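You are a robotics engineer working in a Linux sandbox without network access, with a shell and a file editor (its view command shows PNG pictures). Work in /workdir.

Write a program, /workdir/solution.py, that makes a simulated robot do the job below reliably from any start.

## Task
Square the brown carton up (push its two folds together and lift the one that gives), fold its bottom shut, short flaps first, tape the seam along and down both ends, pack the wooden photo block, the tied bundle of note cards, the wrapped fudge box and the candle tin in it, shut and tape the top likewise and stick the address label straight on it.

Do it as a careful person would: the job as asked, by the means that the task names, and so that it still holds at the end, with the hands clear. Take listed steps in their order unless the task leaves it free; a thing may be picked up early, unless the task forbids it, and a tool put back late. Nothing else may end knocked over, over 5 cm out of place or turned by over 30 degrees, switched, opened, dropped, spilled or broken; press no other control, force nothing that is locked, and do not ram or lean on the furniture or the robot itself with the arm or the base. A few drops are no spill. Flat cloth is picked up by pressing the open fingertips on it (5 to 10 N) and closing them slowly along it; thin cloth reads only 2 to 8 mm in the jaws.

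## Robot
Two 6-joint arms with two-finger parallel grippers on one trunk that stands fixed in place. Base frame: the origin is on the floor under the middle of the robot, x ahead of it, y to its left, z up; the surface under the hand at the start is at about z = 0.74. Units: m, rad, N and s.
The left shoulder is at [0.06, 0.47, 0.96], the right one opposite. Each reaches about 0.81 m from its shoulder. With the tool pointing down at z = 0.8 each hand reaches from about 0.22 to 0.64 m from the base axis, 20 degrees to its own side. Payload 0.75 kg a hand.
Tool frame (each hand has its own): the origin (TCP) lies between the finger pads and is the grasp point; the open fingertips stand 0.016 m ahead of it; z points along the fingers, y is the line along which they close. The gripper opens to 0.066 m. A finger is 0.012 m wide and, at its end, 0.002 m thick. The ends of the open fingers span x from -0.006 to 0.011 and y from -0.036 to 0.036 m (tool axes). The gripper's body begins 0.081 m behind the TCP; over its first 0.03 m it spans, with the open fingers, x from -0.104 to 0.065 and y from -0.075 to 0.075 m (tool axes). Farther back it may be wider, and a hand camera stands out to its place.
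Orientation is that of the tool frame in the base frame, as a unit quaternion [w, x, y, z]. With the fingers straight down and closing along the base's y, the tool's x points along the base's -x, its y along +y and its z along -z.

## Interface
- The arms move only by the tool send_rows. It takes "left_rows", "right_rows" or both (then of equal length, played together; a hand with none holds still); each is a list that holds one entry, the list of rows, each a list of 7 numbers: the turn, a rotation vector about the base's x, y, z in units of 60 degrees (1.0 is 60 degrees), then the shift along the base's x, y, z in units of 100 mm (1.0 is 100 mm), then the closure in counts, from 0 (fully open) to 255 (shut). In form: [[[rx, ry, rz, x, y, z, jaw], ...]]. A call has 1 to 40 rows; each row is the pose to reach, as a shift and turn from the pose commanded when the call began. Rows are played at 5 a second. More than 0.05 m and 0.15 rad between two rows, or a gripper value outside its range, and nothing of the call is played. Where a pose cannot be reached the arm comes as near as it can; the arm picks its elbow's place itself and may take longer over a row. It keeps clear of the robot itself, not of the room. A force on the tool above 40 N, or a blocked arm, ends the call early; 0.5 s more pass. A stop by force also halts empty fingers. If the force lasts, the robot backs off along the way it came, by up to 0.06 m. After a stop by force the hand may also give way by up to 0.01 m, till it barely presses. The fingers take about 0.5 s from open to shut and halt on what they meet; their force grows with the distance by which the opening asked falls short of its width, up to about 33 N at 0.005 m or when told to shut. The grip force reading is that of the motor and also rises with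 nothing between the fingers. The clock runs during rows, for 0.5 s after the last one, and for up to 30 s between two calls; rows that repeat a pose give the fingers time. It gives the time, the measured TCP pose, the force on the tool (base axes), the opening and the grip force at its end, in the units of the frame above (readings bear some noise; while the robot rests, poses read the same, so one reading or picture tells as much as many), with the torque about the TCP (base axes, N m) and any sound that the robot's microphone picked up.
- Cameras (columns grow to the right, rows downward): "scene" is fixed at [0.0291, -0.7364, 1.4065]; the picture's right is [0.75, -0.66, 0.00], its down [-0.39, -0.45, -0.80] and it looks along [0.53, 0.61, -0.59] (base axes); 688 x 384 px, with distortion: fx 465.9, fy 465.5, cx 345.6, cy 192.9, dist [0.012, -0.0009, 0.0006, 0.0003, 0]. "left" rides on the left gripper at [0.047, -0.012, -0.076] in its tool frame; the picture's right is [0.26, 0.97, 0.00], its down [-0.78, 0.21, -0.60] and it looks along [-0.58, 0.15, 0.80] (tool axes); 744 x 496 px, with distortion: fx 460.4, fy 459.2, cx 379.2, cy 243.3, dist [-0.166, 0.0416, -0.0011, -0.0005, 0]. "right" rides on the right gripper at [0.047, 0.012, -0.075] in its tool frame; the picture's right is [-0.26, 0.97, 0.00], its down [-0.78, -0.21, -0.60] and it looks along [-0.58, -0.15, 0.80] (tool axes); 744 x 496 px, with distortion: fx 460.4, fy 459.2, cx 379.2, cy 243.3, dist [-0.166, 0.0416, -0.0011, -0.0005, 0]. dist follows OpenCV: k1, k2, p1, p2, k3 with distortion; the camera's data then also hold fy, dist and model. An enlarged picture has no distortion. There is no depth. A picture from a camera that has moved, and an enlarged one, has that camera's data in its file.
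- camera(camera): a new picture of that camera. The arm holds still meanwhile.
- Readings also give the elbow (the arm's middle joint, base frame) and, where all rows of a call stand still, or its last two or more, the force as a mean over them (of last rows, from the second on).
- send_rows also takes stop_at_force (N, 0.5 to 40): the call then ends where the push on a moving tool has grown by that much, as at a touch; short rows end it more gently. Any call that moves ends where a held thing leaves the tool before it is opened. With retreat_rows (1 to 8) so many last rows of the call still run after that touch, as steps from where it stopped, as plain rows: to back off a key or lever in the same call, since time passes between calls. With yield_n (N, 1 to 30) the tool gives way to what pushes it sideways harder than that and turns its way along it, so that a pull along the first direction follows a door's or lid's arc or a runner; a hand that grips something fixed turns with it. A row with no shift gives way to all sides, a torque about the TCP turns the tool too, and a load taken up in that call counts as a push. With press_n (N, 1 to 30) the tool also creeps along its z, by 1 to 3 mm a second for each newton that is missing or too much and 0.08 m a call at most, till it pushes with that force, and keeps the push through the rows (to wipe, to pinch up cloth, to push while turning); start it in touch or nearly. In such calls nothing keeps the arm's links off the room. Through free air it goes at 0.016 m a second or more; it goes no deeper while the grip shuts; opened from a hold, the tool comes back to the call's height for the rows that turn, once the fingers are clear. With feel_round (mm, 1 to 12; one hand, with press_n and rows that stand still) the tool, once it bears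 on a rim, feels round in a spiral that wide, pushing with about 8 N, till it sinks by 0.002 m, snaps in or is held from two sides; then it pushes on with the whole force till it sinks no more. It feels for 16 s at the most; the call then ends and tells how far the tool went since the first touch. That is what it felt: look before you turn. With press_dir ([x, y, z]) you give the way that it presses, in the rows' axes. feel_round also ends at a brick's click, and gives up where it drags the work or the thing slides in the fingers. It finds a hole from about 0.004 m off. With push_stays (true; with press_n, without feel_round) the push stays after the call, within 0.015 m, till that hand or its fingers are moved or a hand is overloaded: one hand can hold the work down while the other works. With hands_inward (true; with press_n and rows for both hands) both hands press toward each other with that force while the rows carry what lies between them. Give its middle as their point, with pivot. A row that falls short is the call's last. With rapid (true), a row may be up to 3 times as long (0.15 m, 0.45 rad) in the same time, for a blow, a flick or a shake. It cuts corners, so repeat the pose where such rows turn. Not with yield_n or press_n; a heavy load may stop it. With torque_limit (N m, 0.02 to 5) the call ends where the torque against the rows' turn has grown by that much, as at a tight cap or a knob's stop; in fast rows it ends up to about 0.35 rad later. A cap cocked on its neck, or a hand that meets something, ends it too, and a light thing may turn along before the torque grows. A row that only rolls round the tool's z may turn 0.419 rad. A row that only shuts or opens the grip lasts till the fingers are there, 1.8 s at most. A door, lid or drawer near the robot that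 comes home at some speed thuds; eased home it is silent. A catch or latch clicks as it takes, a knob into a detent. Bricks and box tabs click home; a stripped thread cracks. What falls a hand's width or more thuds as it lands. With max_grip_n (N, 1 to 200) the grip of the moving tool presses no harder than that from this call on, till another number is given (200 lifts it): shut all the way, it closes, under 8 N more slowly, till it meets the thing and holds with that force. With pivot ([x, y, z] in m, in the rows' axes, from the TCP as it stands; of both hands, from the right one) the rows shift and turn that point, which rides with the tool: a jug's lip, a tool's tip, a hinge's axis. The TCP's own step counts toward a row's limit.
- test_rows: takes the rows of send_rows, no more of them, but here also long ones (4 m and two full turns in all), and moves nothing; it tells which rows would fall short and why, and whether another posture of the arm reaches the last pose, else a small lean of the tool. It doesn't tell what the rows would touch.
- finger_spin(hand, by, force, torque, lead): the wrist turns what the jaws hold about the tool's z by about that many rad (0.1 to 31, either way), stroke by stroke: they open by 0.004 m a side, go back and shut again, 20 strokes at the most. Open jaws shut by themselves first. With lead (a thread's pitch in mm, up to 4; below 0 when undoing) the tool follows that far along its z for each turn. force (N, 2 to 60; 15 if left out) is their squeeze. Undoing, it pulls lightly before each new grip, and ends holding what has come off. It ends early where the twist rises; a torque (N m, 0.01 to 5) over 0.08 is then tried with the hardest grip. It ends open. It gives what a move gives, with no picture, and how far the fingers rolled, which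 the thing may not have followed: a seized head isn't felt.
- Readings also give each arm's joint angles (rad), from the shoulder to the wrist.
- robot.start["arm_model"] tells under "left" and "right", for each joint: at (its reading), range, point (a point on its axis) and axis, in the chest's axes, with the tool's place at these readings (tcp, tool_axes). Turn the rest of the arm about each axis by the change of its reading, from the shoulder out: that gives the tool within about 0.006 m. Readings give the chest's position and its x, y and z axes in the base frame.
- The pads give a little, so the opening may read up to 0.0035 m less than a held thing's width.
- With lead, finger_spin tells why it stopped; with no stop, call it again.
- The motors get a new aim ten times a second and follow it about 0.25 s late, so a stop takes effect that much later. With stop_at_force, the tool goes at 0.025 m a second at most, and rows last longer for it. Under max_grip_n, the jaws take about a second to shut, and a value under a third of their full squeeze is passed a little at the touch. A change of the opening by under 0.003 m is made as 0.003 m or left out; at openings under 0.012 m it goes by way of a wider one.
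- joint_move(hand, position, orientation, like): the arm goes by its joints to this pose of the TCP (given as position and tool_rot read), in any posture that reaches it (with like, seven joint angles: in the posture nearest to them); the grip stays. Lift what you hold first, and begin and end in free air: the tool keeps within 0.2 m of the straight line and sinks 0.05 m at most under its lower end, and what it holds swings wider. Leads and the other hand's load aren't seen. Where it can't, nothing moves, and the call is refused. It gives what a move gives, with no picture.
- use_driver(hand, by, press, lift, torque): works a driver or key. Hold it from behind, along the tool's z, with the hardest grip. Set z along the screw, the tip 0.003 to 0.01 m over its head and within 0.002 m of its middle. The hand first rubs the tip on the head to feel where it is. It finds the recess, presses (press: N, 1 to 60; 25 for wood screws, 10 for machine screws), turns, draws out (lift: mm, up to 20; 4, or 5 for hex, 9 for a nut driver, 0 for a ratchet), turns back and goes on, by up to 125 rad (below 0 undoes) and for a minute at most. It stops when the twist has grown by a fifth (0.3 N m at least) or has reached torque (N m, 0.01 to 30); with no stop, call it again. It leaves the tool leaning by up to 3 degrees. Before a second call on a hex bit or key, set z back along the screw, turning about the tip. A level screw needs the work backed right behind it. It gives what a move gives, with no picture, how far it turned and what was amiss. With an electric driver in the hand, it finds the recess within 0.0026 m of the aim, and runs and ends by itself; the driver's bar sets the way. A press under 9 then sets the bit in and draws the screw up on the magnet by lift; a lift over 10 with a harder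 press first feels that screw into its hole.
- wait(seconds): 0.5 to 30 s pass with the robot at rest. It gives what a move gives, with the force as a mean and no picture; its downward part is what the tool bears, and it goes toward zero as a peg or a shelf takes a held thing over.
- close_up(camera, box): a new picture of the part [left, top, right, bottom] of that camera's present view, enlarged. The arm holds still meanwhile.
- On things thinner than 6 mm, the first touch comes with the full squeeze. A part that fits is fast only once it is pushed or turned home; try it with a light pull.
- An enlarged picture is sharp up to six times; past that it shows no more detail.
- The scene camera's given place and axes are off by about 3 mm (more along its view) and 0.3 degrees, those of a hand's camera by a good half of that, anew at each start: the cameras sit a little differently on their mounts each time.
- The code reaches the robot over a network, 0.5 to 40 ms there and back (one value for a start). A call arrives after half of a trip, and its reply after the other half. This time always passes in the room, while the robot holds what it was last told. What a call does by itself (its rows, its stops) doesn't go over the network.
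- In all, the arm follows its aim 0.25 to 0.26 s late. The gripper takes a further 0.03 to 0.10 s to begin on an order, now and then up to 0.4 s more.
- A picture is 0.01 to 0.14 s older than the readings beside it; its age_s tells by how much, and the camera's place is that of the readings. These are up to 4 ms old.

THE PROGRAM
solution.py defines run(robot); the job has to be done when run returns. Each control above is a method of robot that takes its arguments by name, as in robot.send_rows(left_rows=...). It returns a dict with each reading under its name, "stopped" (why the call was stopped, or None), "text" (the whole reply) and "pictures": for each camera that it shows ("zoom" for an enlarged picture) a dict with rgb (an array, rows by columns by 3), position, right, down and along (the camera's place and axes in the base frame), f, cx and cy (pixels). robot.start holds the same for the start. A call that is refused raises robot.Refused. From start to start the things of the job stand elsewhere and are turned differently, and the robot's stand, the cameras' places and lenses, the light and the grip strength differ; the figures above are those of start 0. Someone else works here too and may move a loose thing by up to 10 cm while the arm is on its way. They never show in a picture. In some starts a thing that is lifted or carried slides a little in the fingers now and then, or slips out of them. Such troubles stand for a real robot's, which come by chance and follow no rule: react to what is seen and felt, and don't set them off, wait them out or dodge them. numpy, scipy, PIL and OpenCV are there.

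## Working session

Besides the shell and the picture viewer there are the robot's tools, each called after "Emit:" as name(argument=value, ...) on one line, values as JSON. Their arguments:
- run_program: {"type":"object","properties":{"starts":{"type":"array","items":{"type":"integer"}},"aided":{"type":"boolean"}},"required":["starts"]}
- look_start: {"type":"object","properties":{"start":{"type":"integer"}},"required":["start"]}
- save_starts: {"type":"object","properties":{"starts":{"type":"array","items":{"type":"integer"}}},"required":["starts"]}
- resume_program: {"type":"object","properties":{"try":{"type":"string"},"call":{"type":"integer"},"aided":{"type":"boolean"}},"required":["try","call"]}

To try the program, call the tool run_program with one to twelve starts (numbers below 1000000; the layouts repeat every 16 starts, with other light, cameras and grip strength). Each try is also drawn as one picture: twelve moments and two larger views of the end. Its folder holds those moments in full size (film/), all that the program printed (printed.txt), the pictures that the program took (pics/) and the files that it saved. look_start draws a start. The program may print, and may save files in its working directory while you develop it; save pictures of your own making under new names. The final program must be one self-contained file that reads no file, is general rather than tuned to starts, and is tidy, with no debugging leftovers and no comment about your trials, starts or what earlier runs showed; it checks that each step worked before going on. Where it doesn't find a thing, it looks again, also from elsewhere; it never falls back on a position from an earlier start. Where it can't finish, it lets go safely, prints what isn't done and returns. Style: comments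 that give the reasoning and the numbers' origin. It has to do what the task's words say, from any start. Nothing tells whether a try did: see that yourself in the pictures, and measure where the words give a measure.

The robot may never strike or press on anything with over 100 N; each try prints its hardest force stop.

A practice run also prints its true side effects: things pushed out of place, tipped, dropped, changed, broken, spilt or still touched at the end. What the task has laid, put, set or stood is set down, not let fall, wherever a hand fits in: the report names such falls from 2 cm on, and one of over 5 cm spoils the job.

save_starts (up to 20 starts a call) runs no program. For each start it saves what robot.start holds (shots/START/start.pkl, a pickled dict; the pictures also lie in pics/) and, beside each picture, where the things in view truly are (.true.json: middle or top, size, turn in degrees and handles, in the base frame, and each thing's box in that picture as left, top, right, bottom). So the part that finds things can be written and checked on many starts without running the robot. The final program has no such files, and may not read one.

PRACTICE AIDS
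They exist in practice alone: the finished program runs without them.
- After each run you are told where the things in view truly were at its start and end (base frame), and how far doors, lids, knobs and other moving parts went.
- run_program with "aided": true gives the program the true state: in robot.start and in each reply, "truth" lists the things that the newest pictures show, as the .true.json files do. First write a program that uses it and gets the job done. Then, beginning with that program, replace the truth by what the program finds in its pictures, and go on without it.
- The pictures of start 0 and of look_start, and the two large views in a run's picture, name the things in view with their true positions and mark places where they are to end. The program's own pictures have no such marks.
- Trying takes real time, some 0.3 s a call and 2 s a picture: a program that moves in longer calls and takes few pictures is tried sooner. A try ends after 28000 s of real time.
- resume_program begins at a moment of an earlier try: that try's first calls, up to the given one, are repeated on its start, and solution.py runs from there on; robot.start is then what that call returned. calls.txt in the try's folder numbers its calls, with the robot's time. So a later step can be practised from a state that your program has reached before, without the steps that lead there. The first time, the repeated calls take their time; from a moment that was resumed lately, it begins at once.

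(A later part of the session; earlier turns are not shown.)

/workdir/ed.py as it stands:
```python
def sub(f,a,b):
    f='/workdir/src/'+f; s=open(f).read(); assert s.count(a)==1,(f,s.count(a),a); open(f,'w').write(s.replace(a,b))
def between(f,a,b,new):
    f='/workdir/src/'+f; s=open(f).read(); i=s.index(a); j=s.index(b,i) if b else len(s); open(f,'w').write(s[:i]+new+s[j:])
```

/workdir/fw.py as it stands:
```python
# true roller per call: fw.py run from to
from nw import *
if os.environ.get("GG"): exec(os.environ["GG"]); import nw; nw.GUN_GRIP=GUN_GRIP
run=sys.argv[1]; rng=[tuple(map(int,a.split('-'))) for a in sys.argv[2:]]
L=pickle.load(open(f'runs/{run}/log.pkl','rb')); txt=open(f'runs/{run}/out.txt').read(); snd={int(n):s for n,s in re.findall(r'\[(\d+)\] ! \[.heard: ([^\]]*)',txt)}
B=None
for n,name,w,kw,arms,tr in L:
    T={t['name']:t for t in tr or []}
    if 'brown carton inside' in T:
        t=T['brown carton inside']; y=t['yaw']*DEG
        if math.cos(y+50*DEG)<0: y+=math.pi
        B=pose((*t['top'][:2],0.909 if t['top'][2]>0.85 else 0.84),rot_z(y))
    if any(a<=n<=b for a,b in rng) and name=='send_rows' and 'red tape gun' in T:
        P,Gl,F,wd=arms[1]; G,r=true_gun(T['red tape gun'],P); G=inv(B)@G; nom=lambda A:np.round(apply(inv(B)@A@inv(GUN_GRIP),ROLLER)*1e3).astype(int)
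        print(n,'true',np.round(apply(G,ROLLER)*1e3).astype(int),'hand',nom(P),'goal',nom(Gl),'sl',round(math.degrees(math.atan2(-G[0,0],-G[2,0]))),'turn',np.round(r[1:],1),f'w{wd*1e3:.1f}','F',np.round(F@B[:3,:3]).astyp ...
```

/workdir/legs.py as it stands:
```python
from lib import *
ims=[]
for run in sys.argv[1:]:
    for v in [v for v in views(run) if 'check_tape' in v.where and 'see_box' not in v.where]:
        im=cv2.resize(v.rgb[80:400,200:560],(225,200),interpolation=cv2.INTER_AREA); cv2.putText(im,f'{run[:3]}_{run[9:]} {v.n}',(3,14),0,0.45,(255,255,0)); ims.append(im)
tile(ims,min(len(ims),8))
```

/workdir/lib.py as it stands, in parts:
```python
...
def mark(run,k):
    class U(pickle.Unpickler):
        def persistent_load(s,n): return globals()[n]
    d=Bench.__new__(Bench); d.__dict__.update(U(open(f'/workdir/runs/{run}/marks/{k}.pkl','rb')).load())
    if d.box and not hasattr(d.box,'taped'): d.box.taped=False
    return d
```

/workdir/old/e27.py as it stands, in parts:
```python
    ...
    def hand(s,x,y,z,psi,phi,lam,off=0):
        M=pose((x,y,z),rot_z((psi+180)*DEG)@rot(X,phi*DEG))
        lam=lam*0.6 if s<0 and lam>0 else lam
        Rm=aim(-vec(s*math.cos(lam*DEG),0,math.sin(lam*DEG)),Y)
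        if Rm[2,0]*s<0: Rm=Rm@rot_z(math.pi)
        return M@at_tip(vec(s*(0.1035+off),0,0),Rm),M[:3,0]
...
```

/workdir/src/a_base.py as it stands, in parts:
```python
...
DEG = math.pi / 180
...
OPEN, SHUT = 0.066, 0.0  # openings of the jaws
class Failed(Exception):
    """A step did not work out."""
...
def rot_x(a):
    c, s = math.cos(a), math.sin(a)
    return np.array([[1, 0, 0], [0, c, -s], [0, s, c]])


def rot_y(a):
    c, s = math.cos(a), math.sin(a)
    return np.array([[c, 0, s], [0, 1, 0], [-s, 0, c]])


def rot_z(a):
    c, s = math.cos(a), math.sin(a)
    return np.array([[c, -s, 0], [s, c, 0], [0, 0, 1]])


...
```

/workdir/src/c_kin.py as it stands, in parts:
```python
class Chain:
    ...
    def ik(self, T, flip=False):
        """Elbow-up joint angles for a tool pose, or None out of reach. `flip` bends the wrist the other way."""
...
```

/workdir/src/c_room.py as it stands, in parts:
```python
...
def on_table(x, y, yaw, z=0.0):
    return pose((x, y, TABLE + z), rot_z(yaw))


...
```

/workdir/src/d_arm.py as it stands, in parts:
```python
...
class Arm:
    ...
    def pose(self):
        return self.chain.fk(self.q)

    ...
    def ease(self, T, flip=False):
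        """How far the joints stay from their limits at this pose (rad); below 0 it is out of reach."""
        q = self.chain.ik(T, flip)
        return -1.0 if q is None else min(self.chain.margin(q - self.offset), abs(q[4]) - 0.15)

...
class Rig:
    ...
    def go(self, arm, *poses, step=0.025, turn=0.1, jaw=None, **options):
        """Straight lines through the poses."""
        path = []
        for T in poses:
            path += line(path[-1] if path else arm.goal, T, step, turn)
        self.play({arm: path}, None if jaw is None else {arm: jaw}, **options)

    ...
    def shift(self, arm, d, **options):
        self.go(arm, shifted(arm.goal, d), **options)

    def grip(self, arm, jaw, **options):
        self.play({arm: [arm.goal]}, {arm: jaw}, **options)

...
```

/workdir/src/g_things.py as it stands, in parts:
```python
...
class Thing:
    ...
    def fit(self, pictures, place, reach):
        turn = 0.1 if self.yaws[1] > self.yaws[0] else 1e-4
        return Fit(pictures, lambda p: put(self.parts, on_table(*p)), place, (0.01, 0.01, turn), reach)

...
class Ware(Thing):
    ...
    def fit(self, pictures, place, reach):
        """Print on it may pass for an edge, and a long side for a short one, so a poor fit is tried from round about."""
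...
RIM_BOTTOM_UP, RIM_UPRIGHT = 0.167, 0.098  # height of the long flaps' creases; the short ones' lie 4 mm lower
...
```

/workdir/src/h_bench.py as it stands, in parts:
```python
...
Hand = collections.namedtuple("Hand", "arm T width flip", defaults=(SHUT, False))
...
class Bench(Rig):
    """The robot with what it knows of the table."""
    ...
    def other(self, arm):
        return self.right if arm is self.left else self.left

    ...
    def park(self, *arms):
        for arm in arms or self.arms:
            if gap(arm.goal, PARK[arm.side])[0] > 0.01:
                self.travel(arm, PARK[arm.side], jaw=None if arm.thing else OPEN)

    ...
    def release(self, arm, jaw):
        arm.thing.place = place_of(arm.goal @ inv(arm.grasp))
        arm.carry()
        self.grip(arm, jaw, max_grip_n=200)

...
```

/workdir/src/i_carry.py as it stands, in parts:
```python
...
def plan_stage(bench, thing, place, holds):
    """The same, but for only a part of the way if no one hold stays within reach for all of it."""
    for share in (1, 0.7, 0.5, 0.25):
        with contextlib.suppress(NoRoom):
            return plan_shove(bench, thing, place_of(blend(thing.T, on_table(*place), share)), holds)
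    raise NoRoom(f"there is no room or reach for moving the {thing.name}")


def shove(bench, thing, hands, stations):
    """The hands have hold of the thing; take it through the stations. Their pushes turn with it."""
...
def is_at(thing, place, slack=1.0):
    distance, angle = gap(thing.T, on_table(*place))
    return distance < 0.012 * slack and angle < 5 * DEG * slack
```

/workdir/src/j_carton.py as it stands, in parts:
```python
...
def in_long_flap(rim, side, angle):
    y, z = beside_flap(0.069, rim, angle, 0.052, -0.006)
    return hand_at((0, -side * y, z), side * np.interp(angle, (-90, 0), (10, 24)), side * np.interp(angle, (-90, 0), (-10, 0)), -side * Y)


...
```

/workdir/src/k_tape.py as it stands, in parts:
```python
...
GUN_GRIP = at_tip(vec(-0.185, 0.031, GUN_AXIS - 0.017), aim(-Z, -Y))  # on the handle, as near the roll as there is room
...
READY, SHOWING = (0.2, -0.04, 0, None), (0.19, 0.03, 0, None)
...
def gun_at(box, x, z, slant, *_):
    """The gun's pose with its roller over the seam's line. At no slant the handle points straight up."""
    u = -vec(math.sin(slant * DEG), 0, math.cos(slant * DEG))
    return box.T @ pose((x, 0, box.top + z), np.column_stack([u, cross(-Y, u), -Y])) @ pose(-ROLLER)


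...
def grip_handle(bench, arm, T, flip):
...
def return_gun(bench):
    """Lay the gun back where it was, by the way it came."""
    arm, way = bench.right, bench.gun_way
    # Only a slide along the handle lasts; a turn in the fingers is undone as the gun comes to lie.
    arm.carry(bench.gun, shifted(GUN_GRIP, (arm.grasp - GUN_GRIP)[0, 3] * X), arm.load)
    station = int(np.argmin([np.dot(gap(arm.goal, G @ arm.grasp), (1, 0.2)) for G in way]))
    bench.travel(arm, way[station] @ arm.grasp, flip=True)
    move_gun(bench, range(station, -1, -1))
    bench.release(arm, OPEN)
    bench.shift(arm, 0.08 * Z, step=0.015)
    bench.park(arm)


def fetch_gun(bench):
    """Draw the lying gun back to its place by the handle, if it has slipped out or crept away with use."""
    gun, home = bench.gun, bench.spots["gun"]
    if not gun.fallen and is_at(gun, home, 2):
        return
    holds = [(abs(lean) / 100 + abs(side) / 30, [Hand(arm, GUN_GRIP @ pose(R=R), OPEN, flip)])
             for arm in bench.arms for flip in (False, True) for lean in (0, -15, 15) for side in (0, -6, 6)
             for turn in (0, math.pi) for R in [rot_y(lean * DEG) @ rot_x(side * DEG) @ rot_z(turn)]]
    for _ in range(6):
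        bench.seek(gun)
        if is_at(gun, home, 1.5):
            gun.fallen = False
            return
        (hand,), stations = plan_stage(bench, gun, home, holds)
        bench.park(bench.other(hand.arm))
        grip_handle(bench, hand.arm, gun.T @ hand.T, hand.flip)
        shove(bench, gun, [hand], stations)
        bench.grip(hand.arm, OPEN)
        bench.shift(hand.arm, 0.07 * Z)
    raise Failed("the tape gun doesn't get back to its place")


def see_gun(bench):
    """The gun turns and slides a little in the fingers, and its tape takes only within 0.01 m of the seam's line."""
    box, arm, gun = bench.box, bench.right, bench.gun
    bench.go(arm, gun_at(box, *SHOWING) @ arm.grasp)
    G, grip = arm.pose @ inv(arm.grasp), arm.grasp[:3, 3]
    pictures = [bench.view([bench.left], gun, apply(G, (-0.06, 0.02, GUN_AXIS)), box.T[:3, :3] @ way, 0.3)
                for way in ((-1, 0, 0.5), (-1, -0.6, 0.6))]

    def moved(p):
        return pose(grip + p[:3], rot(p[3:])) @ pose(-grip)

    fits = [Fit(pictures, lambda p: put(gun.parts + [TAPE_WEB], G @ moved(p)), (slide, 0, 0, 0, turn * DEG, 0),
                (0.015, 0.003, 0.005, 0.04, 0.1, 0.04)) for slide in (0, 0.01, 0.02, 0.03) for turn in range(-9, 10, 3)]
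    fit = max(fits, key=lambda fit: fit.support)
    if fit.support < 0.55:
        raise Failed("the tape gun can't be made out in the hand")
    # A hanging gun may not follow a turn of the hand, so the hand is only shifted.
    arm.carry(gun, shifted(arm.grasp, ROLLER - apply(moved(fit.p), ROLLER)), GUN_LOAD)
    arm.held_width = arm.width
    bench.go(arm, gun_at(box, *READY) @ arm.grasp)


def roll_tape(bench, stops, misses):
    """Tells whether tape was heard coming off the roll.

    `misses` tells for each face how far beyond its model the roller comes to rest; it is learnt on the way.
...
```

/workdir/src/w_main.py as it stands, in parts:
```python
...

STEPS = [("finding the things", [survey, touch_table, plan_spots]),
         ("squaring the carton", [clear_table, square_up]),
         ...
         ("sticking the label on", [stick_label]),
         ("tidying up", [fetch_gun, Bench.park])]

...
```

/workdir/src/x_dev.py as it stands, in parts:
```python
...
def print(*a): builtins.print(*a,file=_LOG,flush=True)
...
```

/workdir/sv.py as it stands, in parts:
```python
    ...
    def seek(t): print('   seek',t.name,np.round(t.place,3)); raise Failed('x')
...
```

```bash
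cd /workdir; export OMP_NUM_THREADS=1 OPENBLAS_NUM_THREADS=1; grep -E "gun|heard|RETRY|mark" runs/102_start73/out.txt | cut -c1-130; python3 fw.py 102_start73 295-326 | cut -c1-170; python3 legs.py 102_start73 102_start84 102_start88
```

```text
[55]   saw tape gun [ 0.598 -0.441 16.562] sup 0.90 col 2.75 err [ 6.3 -2.5] -0.4 @find<find_things<survey
== mark 1 call 55 t 138
== mark 2 call 80 t 180
    {'gun': [0.598, -0.441, 16.562], 'flat': [0.38, -0.06, -90.0, -65.0], 'work': [0.375, 0.0, -50.0], 'turn': [0.375, -0.02, -90.
== mark 3 call 80 t 180
== mark 4 call 152 t 290
== mark 5 call 201 t 400
== mark 6 call 221 t 454
== mark 7 call 257 t 581
[266]   saw tape gun [ 0.599 -0.441 16.46 ] sup 0.92 col 2.43 err [ 6.5 -2.6] -0.5 @confirm<take_gun<tape_once
[273]   right holds tape gun w=0.0233
[287]   gun roller off [ -1.3  -2.8 -13.7] w=0.0218
[294] ! ['heard: rip'] @ roll_tape<lay_tape
[321] ! ['heard: snap'] @ roll_tape<lay_tape
[346] RETRY: the tape isn't on the far end
[354]   saw tape gun [ 0.608 -0.443 16.75 ] sup 0.92 col 2.49 err [ 6.5 -1.4] -0.2 @confirm<take_gun<tape_once
[361]   right holds tape gun w=0.0233
[375]   gun roller off [  3.2  -1.6 -21.1] w=0.0218
[379] ! ['heard: rip'] @ roll_tape<lay_tape
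[385] ! ['heard: snap, rip'] @ roll_tape<lay_tape
[387] ! ['heard: rip'] @ roll_tape<lay_tape
[400] ! ['heard: snap, rip'] @ roll_tape<lay_tape
[403] ! ['heard: snap'] @ roll_tape<lay_tape
[428] RETRY: the tape isn't on the far end
[436]   saw tape gun [ 0.616 -0.445 16.757] sup 0.92 col 2.50 err [ 6.9 -1.8] -0.2 @confirm<take_gun<tape_once
[443]   right holds tape gun w=0.0233
[457]   gun roller off [  1.6  -2.1 -15.5] w=0.0218
[461] ! ['heard: rip'] @ roll_tape<lay_tape
[467] ! ['heard: snap, rip'] @ roll_tape<lay_tape
[469] ! ['heard: rip'] @ roll_tape<lay_tape
[485] ! ['heard: snap'] @ roll_tape<lay_tape
== mark 8 call 511 t 1232
== mark 9 call 558 t 1340
== mark 10 call 606 t 1471
== mark 11 call 831 t 1860
== mark 12 call 845 t 1887
== mark 13 call 882 t 2014
[886]   saw tape gun [ 0.625 -0.443 17.476] sup 0.93 col 2.51 err [6.4 0.5] 0.5 @confirm<take_gun<tape_once
[893]   right holds tape gun w=0.0229
[907]   gun roller off [ 0.2 -3.4 -8.7] w=0.0218
[912] ! ['heard: rip'] @ roll_tape<lay_tape
[914] ! ['heard: rip, snap, rip'] @ roll_tape<lay_tape
[932] ! ['heard: snap, rip'] @ roll_tape<lay_tape
[941] ! ['heard: snap'] @ roll_tape<lay_tape
[967] RETRY: the tape isn't on the far end
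[969]   saw tape gun [ 0.638 -0.448 17.283] sup 0.86 col 2.61 err [ 7.  -0.6] 0.3 @find<seek<fetch_gun
[978]   saw tape gun [ 0.601 -0.442 16.624] sup 0.93 col 2.61 err [7.  0.3] 0.6 @find<seek<fetch_gun
[980]   saw tape gun [ 0.6   -0.442 16.494] sup 0.91 col 2.43 err [6.3 0.2] 0.5 @confirm<take_gun<tape_once
[987]   right holds tape gun w=0.0233
[1001]   gun roller off [ 3.4 -2.7 -0.7] w=0.0218
[1005] ! ['heard: rip'] @ roll_tape<lay_tape
[1007] ! ['heard: rip, snap, rip'] @ roll_tape<lay_tape
[1017] ! ['heard: rip'] @ lay_tape<tape_once
[1019] ! ['heard: rip'] @ roll_tape<lay_tape
[1028] ! ['heard: snap'] @ roll_tape<lay_tape
== mark 14 call 1055 t 2472
== mark 15 call 1135 t 2638
   fetch_gun done, cpu 0
== mark 16 call 1136 t 2638
== mark 17 call 1140 t 2658
295 true [118  -4 -27] hand [102 -11  15] goal [114  -8  21] sl 42 turn [ 4.6 13.6] w25.2 F [ 2  1 -9] box [370  -3] 
296 true [120  -2  11] hand [122  -9  22] goal [121  -8  26] sl 28 turn [4.9 1.5] w21.8 F [ 1  1 -8] box [370  -3] 
297 true [93 -2  7] hand [ 93 -10  18] goal [91 -8 23] sl 19 turn [5.  1.5] w21.8 F [ 1  4 -5] box [370  -3] 
298 true [92 -3  7] hand [98 -3 15] goal [91 -8 10] sl 20 turn [ 2.7 -0.5] w21.8 F [4 2 9] box [370  -3] 
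299 true [89 -3  9] hand [98 -8 15] goal [91 -8 14] sl 20 turn [ 4.3 -1.4] w21.8 F [ 0  2 -1] box [370  -3] 
300 true [60 -3  8] hand [66 -8 16] goal [63 -8 15] sl 10 turn [ 3.9 -0.8] w21.8 F [ 2 -1  0] box [370  -3] 
301 true [35  1  6] hand [40 10 15] goal [35  9 16] sl 3 turn [-0.4 -0.7] w21.8 F [ 2 -3  3] box [370  -3] 
302 true [35  1  6] hand [39 10 15] goal [35  9 16] sl 3 turn [-0.3 -0.6] w21.8 F [ 2 -3  3] box [370  -3] 
303 true [33  3  7] hand [39 10 15] goal [35  9 16] sl 4 turn [ 0.1 -1.1] w21.8 F [ 2 -1  3] box [370  -3] 
304 true [34  2  6] hand [38 10 15] goal [35  9 16] sl 3 turn [-0.3 -0.5] w21.8 F [ 2 -1  2] box [370  -3] 
305 true [32  3  7] hand [38 10 15] goal [35  9 16] sl 4 turn [ 0.1 -1.1] w21.8 F [ 1 -1  2] box [370  -3] 
306 true [0 2 8] hand [ 0 10 16] goal [-5  9 16] sl -12 turn [-0.6 -0.2] w21.8 F [ 3 -3  3] box [370  -3] 
307 true [-38  -3  10] hand [-43   9  15] goal [-45   9  17] sl -32 turn [-1.6  1.2] w21.8 F [ 4 -4  2] box [370  -3] 
308 true [-78  -3  12] hand [-89   7  10] goal [-89   9  17] sl -56 turn [-1.7  2.8] w22.2 F [ 6 -5  1] box [370  -3] 
309 true [-114    1   10] hand [-120    8   14] goal [-119    9   15] sl -60 turn [-1.2  0.2] w21.8 F [ 7 -5 -4] box [370  -3] 
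310 true [-111   -1  -26] hand [-117    7  -23] goal [-119    9  -19] sl -62 turn [-1.2  0.2] w21.8 F [ 4 -3 -2] box [370  -3] 
311 true [-108    3  -45] hand [-101   11  -21] goal [-111    9  -19] sl -58 turn [-1.  -7.4] w23.7 F [-10   7  -6] box [370  -3] 
312 true [-107    6  -42] hand [-93  12 -10] goal [-111    9   -4] sl -55 turn [ -0.5 -10.4] w24.4 F [-3  0 -8] box [370  -3] 
313 true [-107    9  -46] hand [-93  14 -13] goal [-111    9  -13] sl -55 turn [ -0.3 -10.8] w24.4 F [-7  2 -2] box [370  -3] 
314 true [-108    6  -62] hand [-91  13 -31] goal [-111    9  -28] sl -51 turn [ -0.6 -10.9] w24.4 F [-10   5  -6] box [370  -3] 
315 true [-110   10  -65] hand [-86  14 -35] goal [-110    9  -29] sl -41 turn [ -0.2 -11.6] w24.4 F [-9  7 -7] box [370  -3] 
316 true [-111   10  -63] hand [-86  14 -35] goal [-110    9  -29] sl -38 turn [  0.1 -11.3] w24.4 F [-8  6 -8] box [370  -3] 
317 true [-112   10  -59] hand [-85  15 -33] goal [-110    9  -30] sl -34 turn [ -0.  -11.1] w24.4 F [-7  5 -6] box [370  -3] 
318 true [-116   10  -58] hand [-86  15 -33] goal [-110    9  -30] sl -30 turn [ -0.3 -11.6] w24.4 F [-8  6 -6] box [370  -3] 
319 true [-116   12  -55] hand [-87  15 -32] goal [-110    9  -30] sl -26 turn [  0.2 -10.8] w24.4 F [-8  6 -4] box [370  -3] 
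320 true [-118    9  -52] hand [-87  15 -31] goal [-110    9  -30] sl -22 turn [ -0.4 -11. ] w24.4 F [-8  5 -4] box [370  -3] 
321 true [-109   12  -49] hand [-85  17 -19] goal [-110    9  -20] sl -40 turn [ -0.  -11.6] w24.4 F [ 4 -6 -3] box [370  -3] snap'
322 true [-161    5  -81] hand [-131    7  -57] goal [-135    9  -50] sl -27 turn [  0.8 -11.3] w24.8 F [-7  7 -5] box [370  -3] 
323 true [-167    8   15] hand [-155    6   28] goal [-155    9   39] sl -11 turn [ 2.2 -4.1] w22.9 F [-2  2 -7] box [370  -3] 
324 true [-170    8   15] hand [-155    6   28] goal [-155    9   39] sl -10 turn [ 2.2 -5. ] w22.6 F [-2  3 -6] box [370  -3] 
325 true [-168   10   17] hand [-155    6   30] goal [-155    9   39] sl -11 turn [ 2.6 -4.3] w22.6 F [-2  2 -6] box [370  -3] 
326 true [-168   10   17] hand [-154    7   30] goal [-155    9   39] sl -11 turn [ 2.6 -4.5] w22.6 F [-3  2 -6] box [370  -3] 
```

View /workdir/v/m.png

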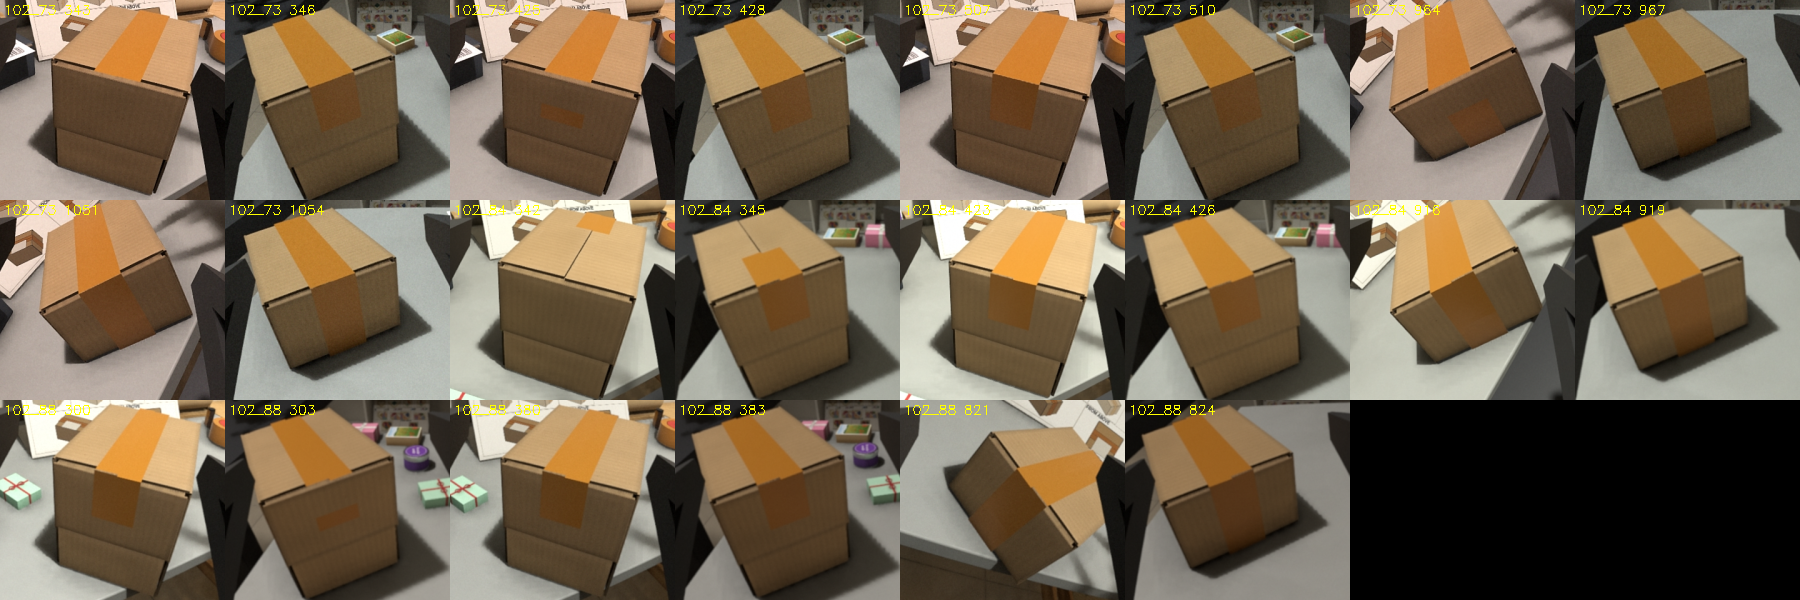

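```bash
cd /workdir; export OMP_NUM_THREADS=1 OPENBLAS_NUM_THREADS=1; sed -i 's/\.fallen\b/.guessed/g' src/*.py; python3 - <<'E'
from ed import *
sub('g_things.py','''self.guessed = False  # it has slipped from the fingers, and its place is only a guess''','''self.guessed = False  # it may have slipped in or from the fingers, so its place is only a guess''')
between('k_tape.py','def fetch_gun(bench):','def see_gun(bench):','''def fetch_gun(bench, slack=2):
    """Draw the lying gun back to its place by the handle, if it has slipped out or crept away with use."""
    gun, home = bench.gun, bench.spots["gun"]
    holds = [(abs(lean) / 100 + abs(side) / 30, [Hand(arm, GUN_GRIP @ pose(R=R), OPEN, flip)])
             for arm in bench.arms for flip in (False, True) for lean in (0, -15, 15) for side in (0, -6, 6)
             for turn in (0, math.pi) for R in [rot_y(lean * DEG) @ rot_x(side * DEG) @ rot_z(turn)]]
    for _ in range(6):
        if gun.guessed:
            bench.seek(gun)
            gun.guessed = False
        if is_at(gun, home, slack):
            return
        (hand,), stations = plan_stage(bench, gun, home, holds)
        bench.park(bench.other(hand.arm))
        gun.guessed, slack = True, 1.5
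        grip_handle(bench, hand.arm, gun.T @ hand.T, hand.flip)
        shove(bench, gun, [hand], stations)
        bench.grip(hand.arm, OPEN)
        bench.shift(hand.arm, 0.07 * Z)
    raise Failed("the tape gun doesn't get back to its place")


''')
sub('k_tape.py','''    bench.release(arm, OPEN)
    bench.shift(arm, 0.08 * Z, step=0.015)
''','''    bench.gun.guessed = True
    bench.release(arm, OPEN)
    bench.shift(arm, 0.08 * Z, step=0.015)
''')
sub('k_tape.py','''                (0.015, 0.003, 0.005, 0.04, 0.1, 0.04)) for slide in (0, 0.01, 0.02, 0.03) for turn in range(-9, 10, 3)]''',
'''                (0.015, 0.003, 0.005, 0.04, 0.1, 0.04))
            for slide in np.arange(0, 0.085, 0.01) for turn in range(-9, 10, 3)]''')
sub('k_tape.py','''    bench.go(arm, gun_at(box, *READY) @ arm.grasp)


def roll_tape''','''    bench.go(arm, gun_at(box, *READY) @ arm.grasp)
    if fit.p[0] > 0.03:  # on so long a lever, the handle would rock before the roller bears
        raise Failed("the tape gun has slid in the fingers")


def roll_tape''')
sub('w_main.py','''STEPS = [(''','''def tidy_up(bench):
    fetch_gun(bench, slack=3)  # 0.036 m and 15 degrees, well within what the task allows
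    bench.park()


STEPS = [(''')
sub('w_main.py','''("tidying up", [fetch_gun, Bench.park])]''','''("tidying up", [tidy_up])]''')
E
cat ed.py; grep -n "fallen" src/*.py; awk 'length>120{print FILENAME":"FNR": "$0}' src/[a-w]_*.py
```

```text
def sub(f,a,b):
    f='/workdir/src/'+f; s=open(f).read(); assert s.count(a)==1,(f,s.count(a),a); open(f,'w').write(s.replace(a,b))
def between(f,a,b,new):
    f='/workdir/src/'+f; s=open(f).read(); i=s.index(a); j=s.index(b,i) if b else len(s); open(f,'w').write(s[:i]+new+s[j:])
src/h_bench.py:289:                find_fallen(self, ware)
src/l_pack.py:85:def find_fallen(bench, ware):
src/d_arm.py:225:         reply = self.call("joint_move", hand=arm.side, position=T[:3, 3].tolist(), orientation=quaternion(T[:3, :3]), like=like)
src/g_things.py:70:             place = search(pictures, self.spots, (*low, self.yaws[0]), (*high, self.yaws[1]), (step, step, turn), self.tried)
src/g_things.py:99:         """Print on it may pass for an edge, and a long side for a short one, so a poor fit is tried from round about."""
src/g_things.py:105:                 fit = max([fit] + [Thing.fit(self, pictures, guess, 0.004) for guess in guesses], key=lambda f: f.support)
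src/g_things.py:111:     return [Ware("photo block", 0.054, 0.076, 0.024, "photo", 0.04), Ware("note cards", 0.052, 0.074, 0.020, "mint", 0.3),
src/g_things.py:245:             guesses += [guesses[1] + np.r_[0, 0, turn - 0.4 * shear, shear, 0, 0, 0, 0] for turn in (-0.5, -0.25, 0, 0.25, 0.5)
src/h_bench.py:5: TRUNK = [block(-0.23, 0.18, -0.62, 0.62, 0.6, 0.82), block(-0.25, -0.12, -0.06, 0.06, 0, 1.6)]  # the arms' deck, the mast
src/h_bench.py:128:                 vias += [arm.chain.ik(shifted(T, Z * up + way), q[4] < 0) for up in (0.01, 0.04, 0.1, 0.2) for way in ways]
src/h_bench.py:199:         near = thing.check(pictures, thing.place) or thing.find(pictures, thing.place[:2] - 0.05, thing.place[:2] + 0.05)
src/h_bench.py:233:             if k and (box.find(pictures, within if k == 1 else 0.12, loose) or k > 1 and box.find(pictures[-2:], 0.12, loose)):
src/i_carry.py:26:         holds += sorted(((cost + 1 - merit, (arm, G)) for cost, merit, G in rated if merit > 0), key=lambda p: p[0])[:10]
src/i_carry.py:77:         value = 1.4 * grasp_merit(bench, arm, ware, on_table(*place) @ G) - 0.4  # here there is a choice, so no tight fit
src/i_carry.py:150:         return (Sweep(hand._replace(T=F @ shifted(hand.T, 0.045 * Z) @ pose(-0.03 * Z)) for F in (A, B) for hand in hands) +
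src/j_carton.py:52:             vec(80, x, y, TABLE + 0.195, -90, 0, 20, 8, 8, 0), standing(86, x, y, -90, 0.057), standing(92, x, y, yaw, 0.04)]
src/j_carton.py:74:     options = [(2 * abs(x - bench.front - 0.13) + (y + 0.3) + abs(turn) / 200 + abs(yaw + 75) / 300, (x, y, (turn - 90) * DEG, yaw * DEG))
src/j_carton.py:86:     """Press the open fingertips on the flat carton, which gapes to 0.011 m, and draw it to where both hands get at it."""
src/j_carton.py:183:     """Both hands end-on to the folds, with a fingertip 0.01 m to either side. A sharper edge goes deeper between them."""
src/j_carton.py:233: SHORT_FOLD = [(0, 6), (16, 8), (33, 8), (50, 9), (67, 9), (84, 8), (98, 7), (110, 6), (122, 6), (134, 6), (145, 6), (155, 6)]
src/j_carton.py:234: LONG_FOLD = [(-55, 5), (-45, 5), (-33, 6), (-20, 6), (-5, 6), (10, 6), (25, 8), (40, 9), (55, 10), (68, 9), (80, 8), (90, 6)]
src/j_carton.py:235: SPREADING = [(0, -5), (-13, -7), (-26, -7), (-39, -7), (-52, -7), (-65, -7), (-78, -7), (-90, -6), (-98, -6), (-105, -5)]
src/j_carton.py:252:     y, z = beside_flap(0.069, rim, angle, np.interp(angle, (-70, -25), (0.062, 0.055)), np.interp(angle, (-70, -25), (0.018, 0.006)))
src/j_carton.py:258:     return hand_at((0, -side * y, z), side * np.interp(angle, (-90, 0), (10, 24)), side * np.interp(angle, (-90, 0), (-10, 0)), -side * Y)
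src/j_carton.py:349:     """An open hand that straddles an upright edge of the shut box from the direction `out`, a fingertip on either wall."""
src/j_carton.py:360:             for angle in (-45, -30, 30, 45) for tilt in (50, 60, 72) for cameras in itertools.product((-1, 1), repeat=2)]
src/j_carton.py:391:     return [M @ at_tip(side * (LONG + CARD / 2) * X, aim(-vec(side * math.cos(tilt * DEG), 0, math.sin(tilt * DEG)), side * Y))
src/k_tape.py:11: # The far wall is met well under the short flap's crease, whose groove would hold the roller. There the slant also keeps the
src/k_tape.py:16: ONTO_THE_TOP = [(0.117, 0.029, 30, None), (0.087, 0.025, 20, None), (0.087, 0.012, 20, "top"), (0.087, 0.012, 20, "top"),
src/k_tape.py:53:     holds = [holding_seam(box, 0), holding_seam(box, 0.07), holding_margin(box, -0.04, 0), holding_margin(box, -0.13, 0.05)]
src/k_tape.py:55:         bench, [gun_at(box, *stop) for stop in [READY] + (UP_THE_END + ONTO_THE_TOP + ALONG + ACROSS_AND_DOWN)[::2] + CUTTING[5:6] + AWAY])
src/k_tape.py:90:         return -1 if first is None or first[3] < 0 else gun_sweep(bench, poses[:8] + poses[8::3]).merit(solids, ease=0.06)
src/k_tape.py:211:     """The left hand holds the flaps shut while the right one rolls tape up one end, along the seam and down the other."""
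src/k_tape.py:260:         parts[name] = vec(*[(side * (LONG + CARD / 2), y, box.top - z) for y in (-0.006, 0.006) for z in (0.015, 0.028, 0.04)])
src/l_pack.py:22:     hands = [Hand(bench.right, T, OPEN) for ware, (slot, _) in zip(bench.wares, SLOTS) for T in way_in(box, ware, slot, 0)]
src/m_label.py:28:     return [Sweep(Hand(bench.left, T, 0.022, True) for T in poses) for poses in (fetch, lay)] + [Sweep(dabs, box.solids)]
src/m_label.py:41:     return choose([(cost + abs(skew) / 100, (place, skew * DEG)) for cost, place in places for skew in (0, 15, -15, -30, -40)],
src/m_label.py:48:     bench.confirm(label, *(bench.view([arm], label, middle, way, 0.24) for way in (vec(-0.3, 0.1, 1), vec(-1, 0.5, 0.8))))
src/w_main.py:36:     spots["work"] = choose(grid(xs, np.arange(-0.12, 0.05, 0.02), (-60, -50, -40), lambda x, y, yaw: 2 * abs(y - y_work) + abs(yaw + 50) / 100 + abs(x - 0.375)),
src/w_main.py:38:     spots["turn"] = choose(grid(xs, np.arange(-0.2, 0.01, 0.02), (-90,), lambda x, y, yaw: abs(y - spots["work"][1] + 0.04) + abs(x - 0.4)),
src/w_main.py:39:                            lambda place: min(turning_sweep(bench, place).merit(fixtures), caging_merit(bench, Box(place, RIM_BOTTOM_UP))),
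src/w_main.py:41:     spots["pack"] = choose(grid(xs, np.arange(-0.27, -0.05, 0.02), (-90, -70, -50), lambda x, y, yaw: 2 * (y + 0.27) + abs(yaw + 50) / 200 + abs(x - 0.39)),
src/w_main.py:42:                            lambda place: packing_sweep(bench, Box(place, RIM_UPRIGHT, (0, 0, -60, -60))).merit(fixtures), "packing")
src/w_main.py:45:                   [block(-0.13, 0.13, -0.17, 0.17, 0, 0.01).moved(on_table(*spots["pack"]))])  # a hand must get at the wares
src/w_main.py:46:     sweeps = squaring_sweep(bench, spots["flat"]), work_sweep(bench, spots["work"]), turning_sweep(bench, spots["turn"]), moves
```

```bash
cd /workdir; export OMP_NUM_THREADS=1 OPENBLAS_NUM_THREADS=1; cat > q1.py <<'E'
from lib import *
d=mark('102_start84',9)
for pl in [(0.36,-0.1,-50),(0.364,-0.098,-52),(0.37,-0.105,-55)]:
  B=on_table(pl[0],pl[1],pl[2]*DEG)
  for a in (-52,-65,-78,-90,-105):
    T=B@in_long_flap(RIM_UPRIGHT,-1,a); q=d.left.chain.ik(T); print(pl,a,round(d.left.ease(T),3),q is not None and np.round(q,2))
print(d.left.chain.low,d.left.chain.high,d.left.chain.crank)
E
python3 q1.py; grep -h "spread_long" runs/10[12]_start*/out.txt | grep "saw box" | cut -c1-100 | awk '{print $9,$10,$11,$12,$13}' | tr '\n' ';'
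```

```text
(0.36, -0.1, -50) -52 0.319 [-0.89  0.89  0.74 -0.1   1.23  0.02]
(0.36, -0.1, -50) -65 0.266 [-0.87  0.95  0.66 -0.13  1.29  0.04]
(0.36, -0.1, -50) -78 0.177 [-0.85  1.01  0.58 -0.16  1.36  0.06]
(0.36, -0.1, -50) -90 0.067 [-0.84  1.08  0.46 -0.18  1.43  0.06]
(0.36, -0.1, -50) -105 0.113 [-0.84  1.08  0.51 -0.18  1.38  0.07]
(0.364, -0.098, -52) -52 0.271 [-0.88  0.93  0.67 -0.11  1.27  0.06]
(0.364, -0.098, -52) -65 0.174 [-0.86  0.99  0.57 -0.14  1.34  0.08]
(0.364, -0.098, -52) -78 0.041 [-0.84  1.08  0.44 -0.16  1.43  0.09]
(0.364, -0.098, -52) -90 -1.0 False
(0.364, -0.098, -52) -105 -0.101 [-0.83  1.19  0.3  -0.19  1.5   0.09]
(0.37, -0.105, -55) -52 -0.077 [-0.87  1.11  0.32 -0.12  1.44  0.1 ]
(0.37, -0.105, -55) -65 -1.0 False
(0.37, -0.105, -55) -78 -1.0 False
(0.37, -0.105, -55) -90 -1.0 False
(0.37, -0.105, -55) -105 -1.0 False
[-3.0543 -1.25    0.0349 -3.0543 -1.8326 -3.0543] [3.0543 1.2217 3.1067 3.0543 2.1991 3.0543] 0.19585358330009783
-2. -1. -66. -58.] sup;0. -1. -63. -60.] sup;-0. -1. -62. -62.] sup;-1. -3. -63. -58.] sup;-1. -3. -64. -57.] sup;91. -1. -3. -65. -59.];-2. -64. -62.] sup 0.89;-2. -64. -61.] sup 0.83;91. -1. -2. -64. -48.];92. -0. -2. -64. -47.];-1. -2. -63. -60.] sup;-1. -1. -62. -62.] sup;-1. -0. -63. -60.] sup;-3. -63. -63.] sup 0.87;-0. -1. -63. -58.] sup;-1. -2. -64. -62.] sup;90. -1. 0. -63. -55.];-1. -4. -65. -42.] sup;-0. -3. -66. -41.] sup;-0. -4. -67. -44.] sup;92. -1. -1. -63. -48.];92. -1. -5. -64. -57.];-3. -64. -60.] sup 0.84;
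```

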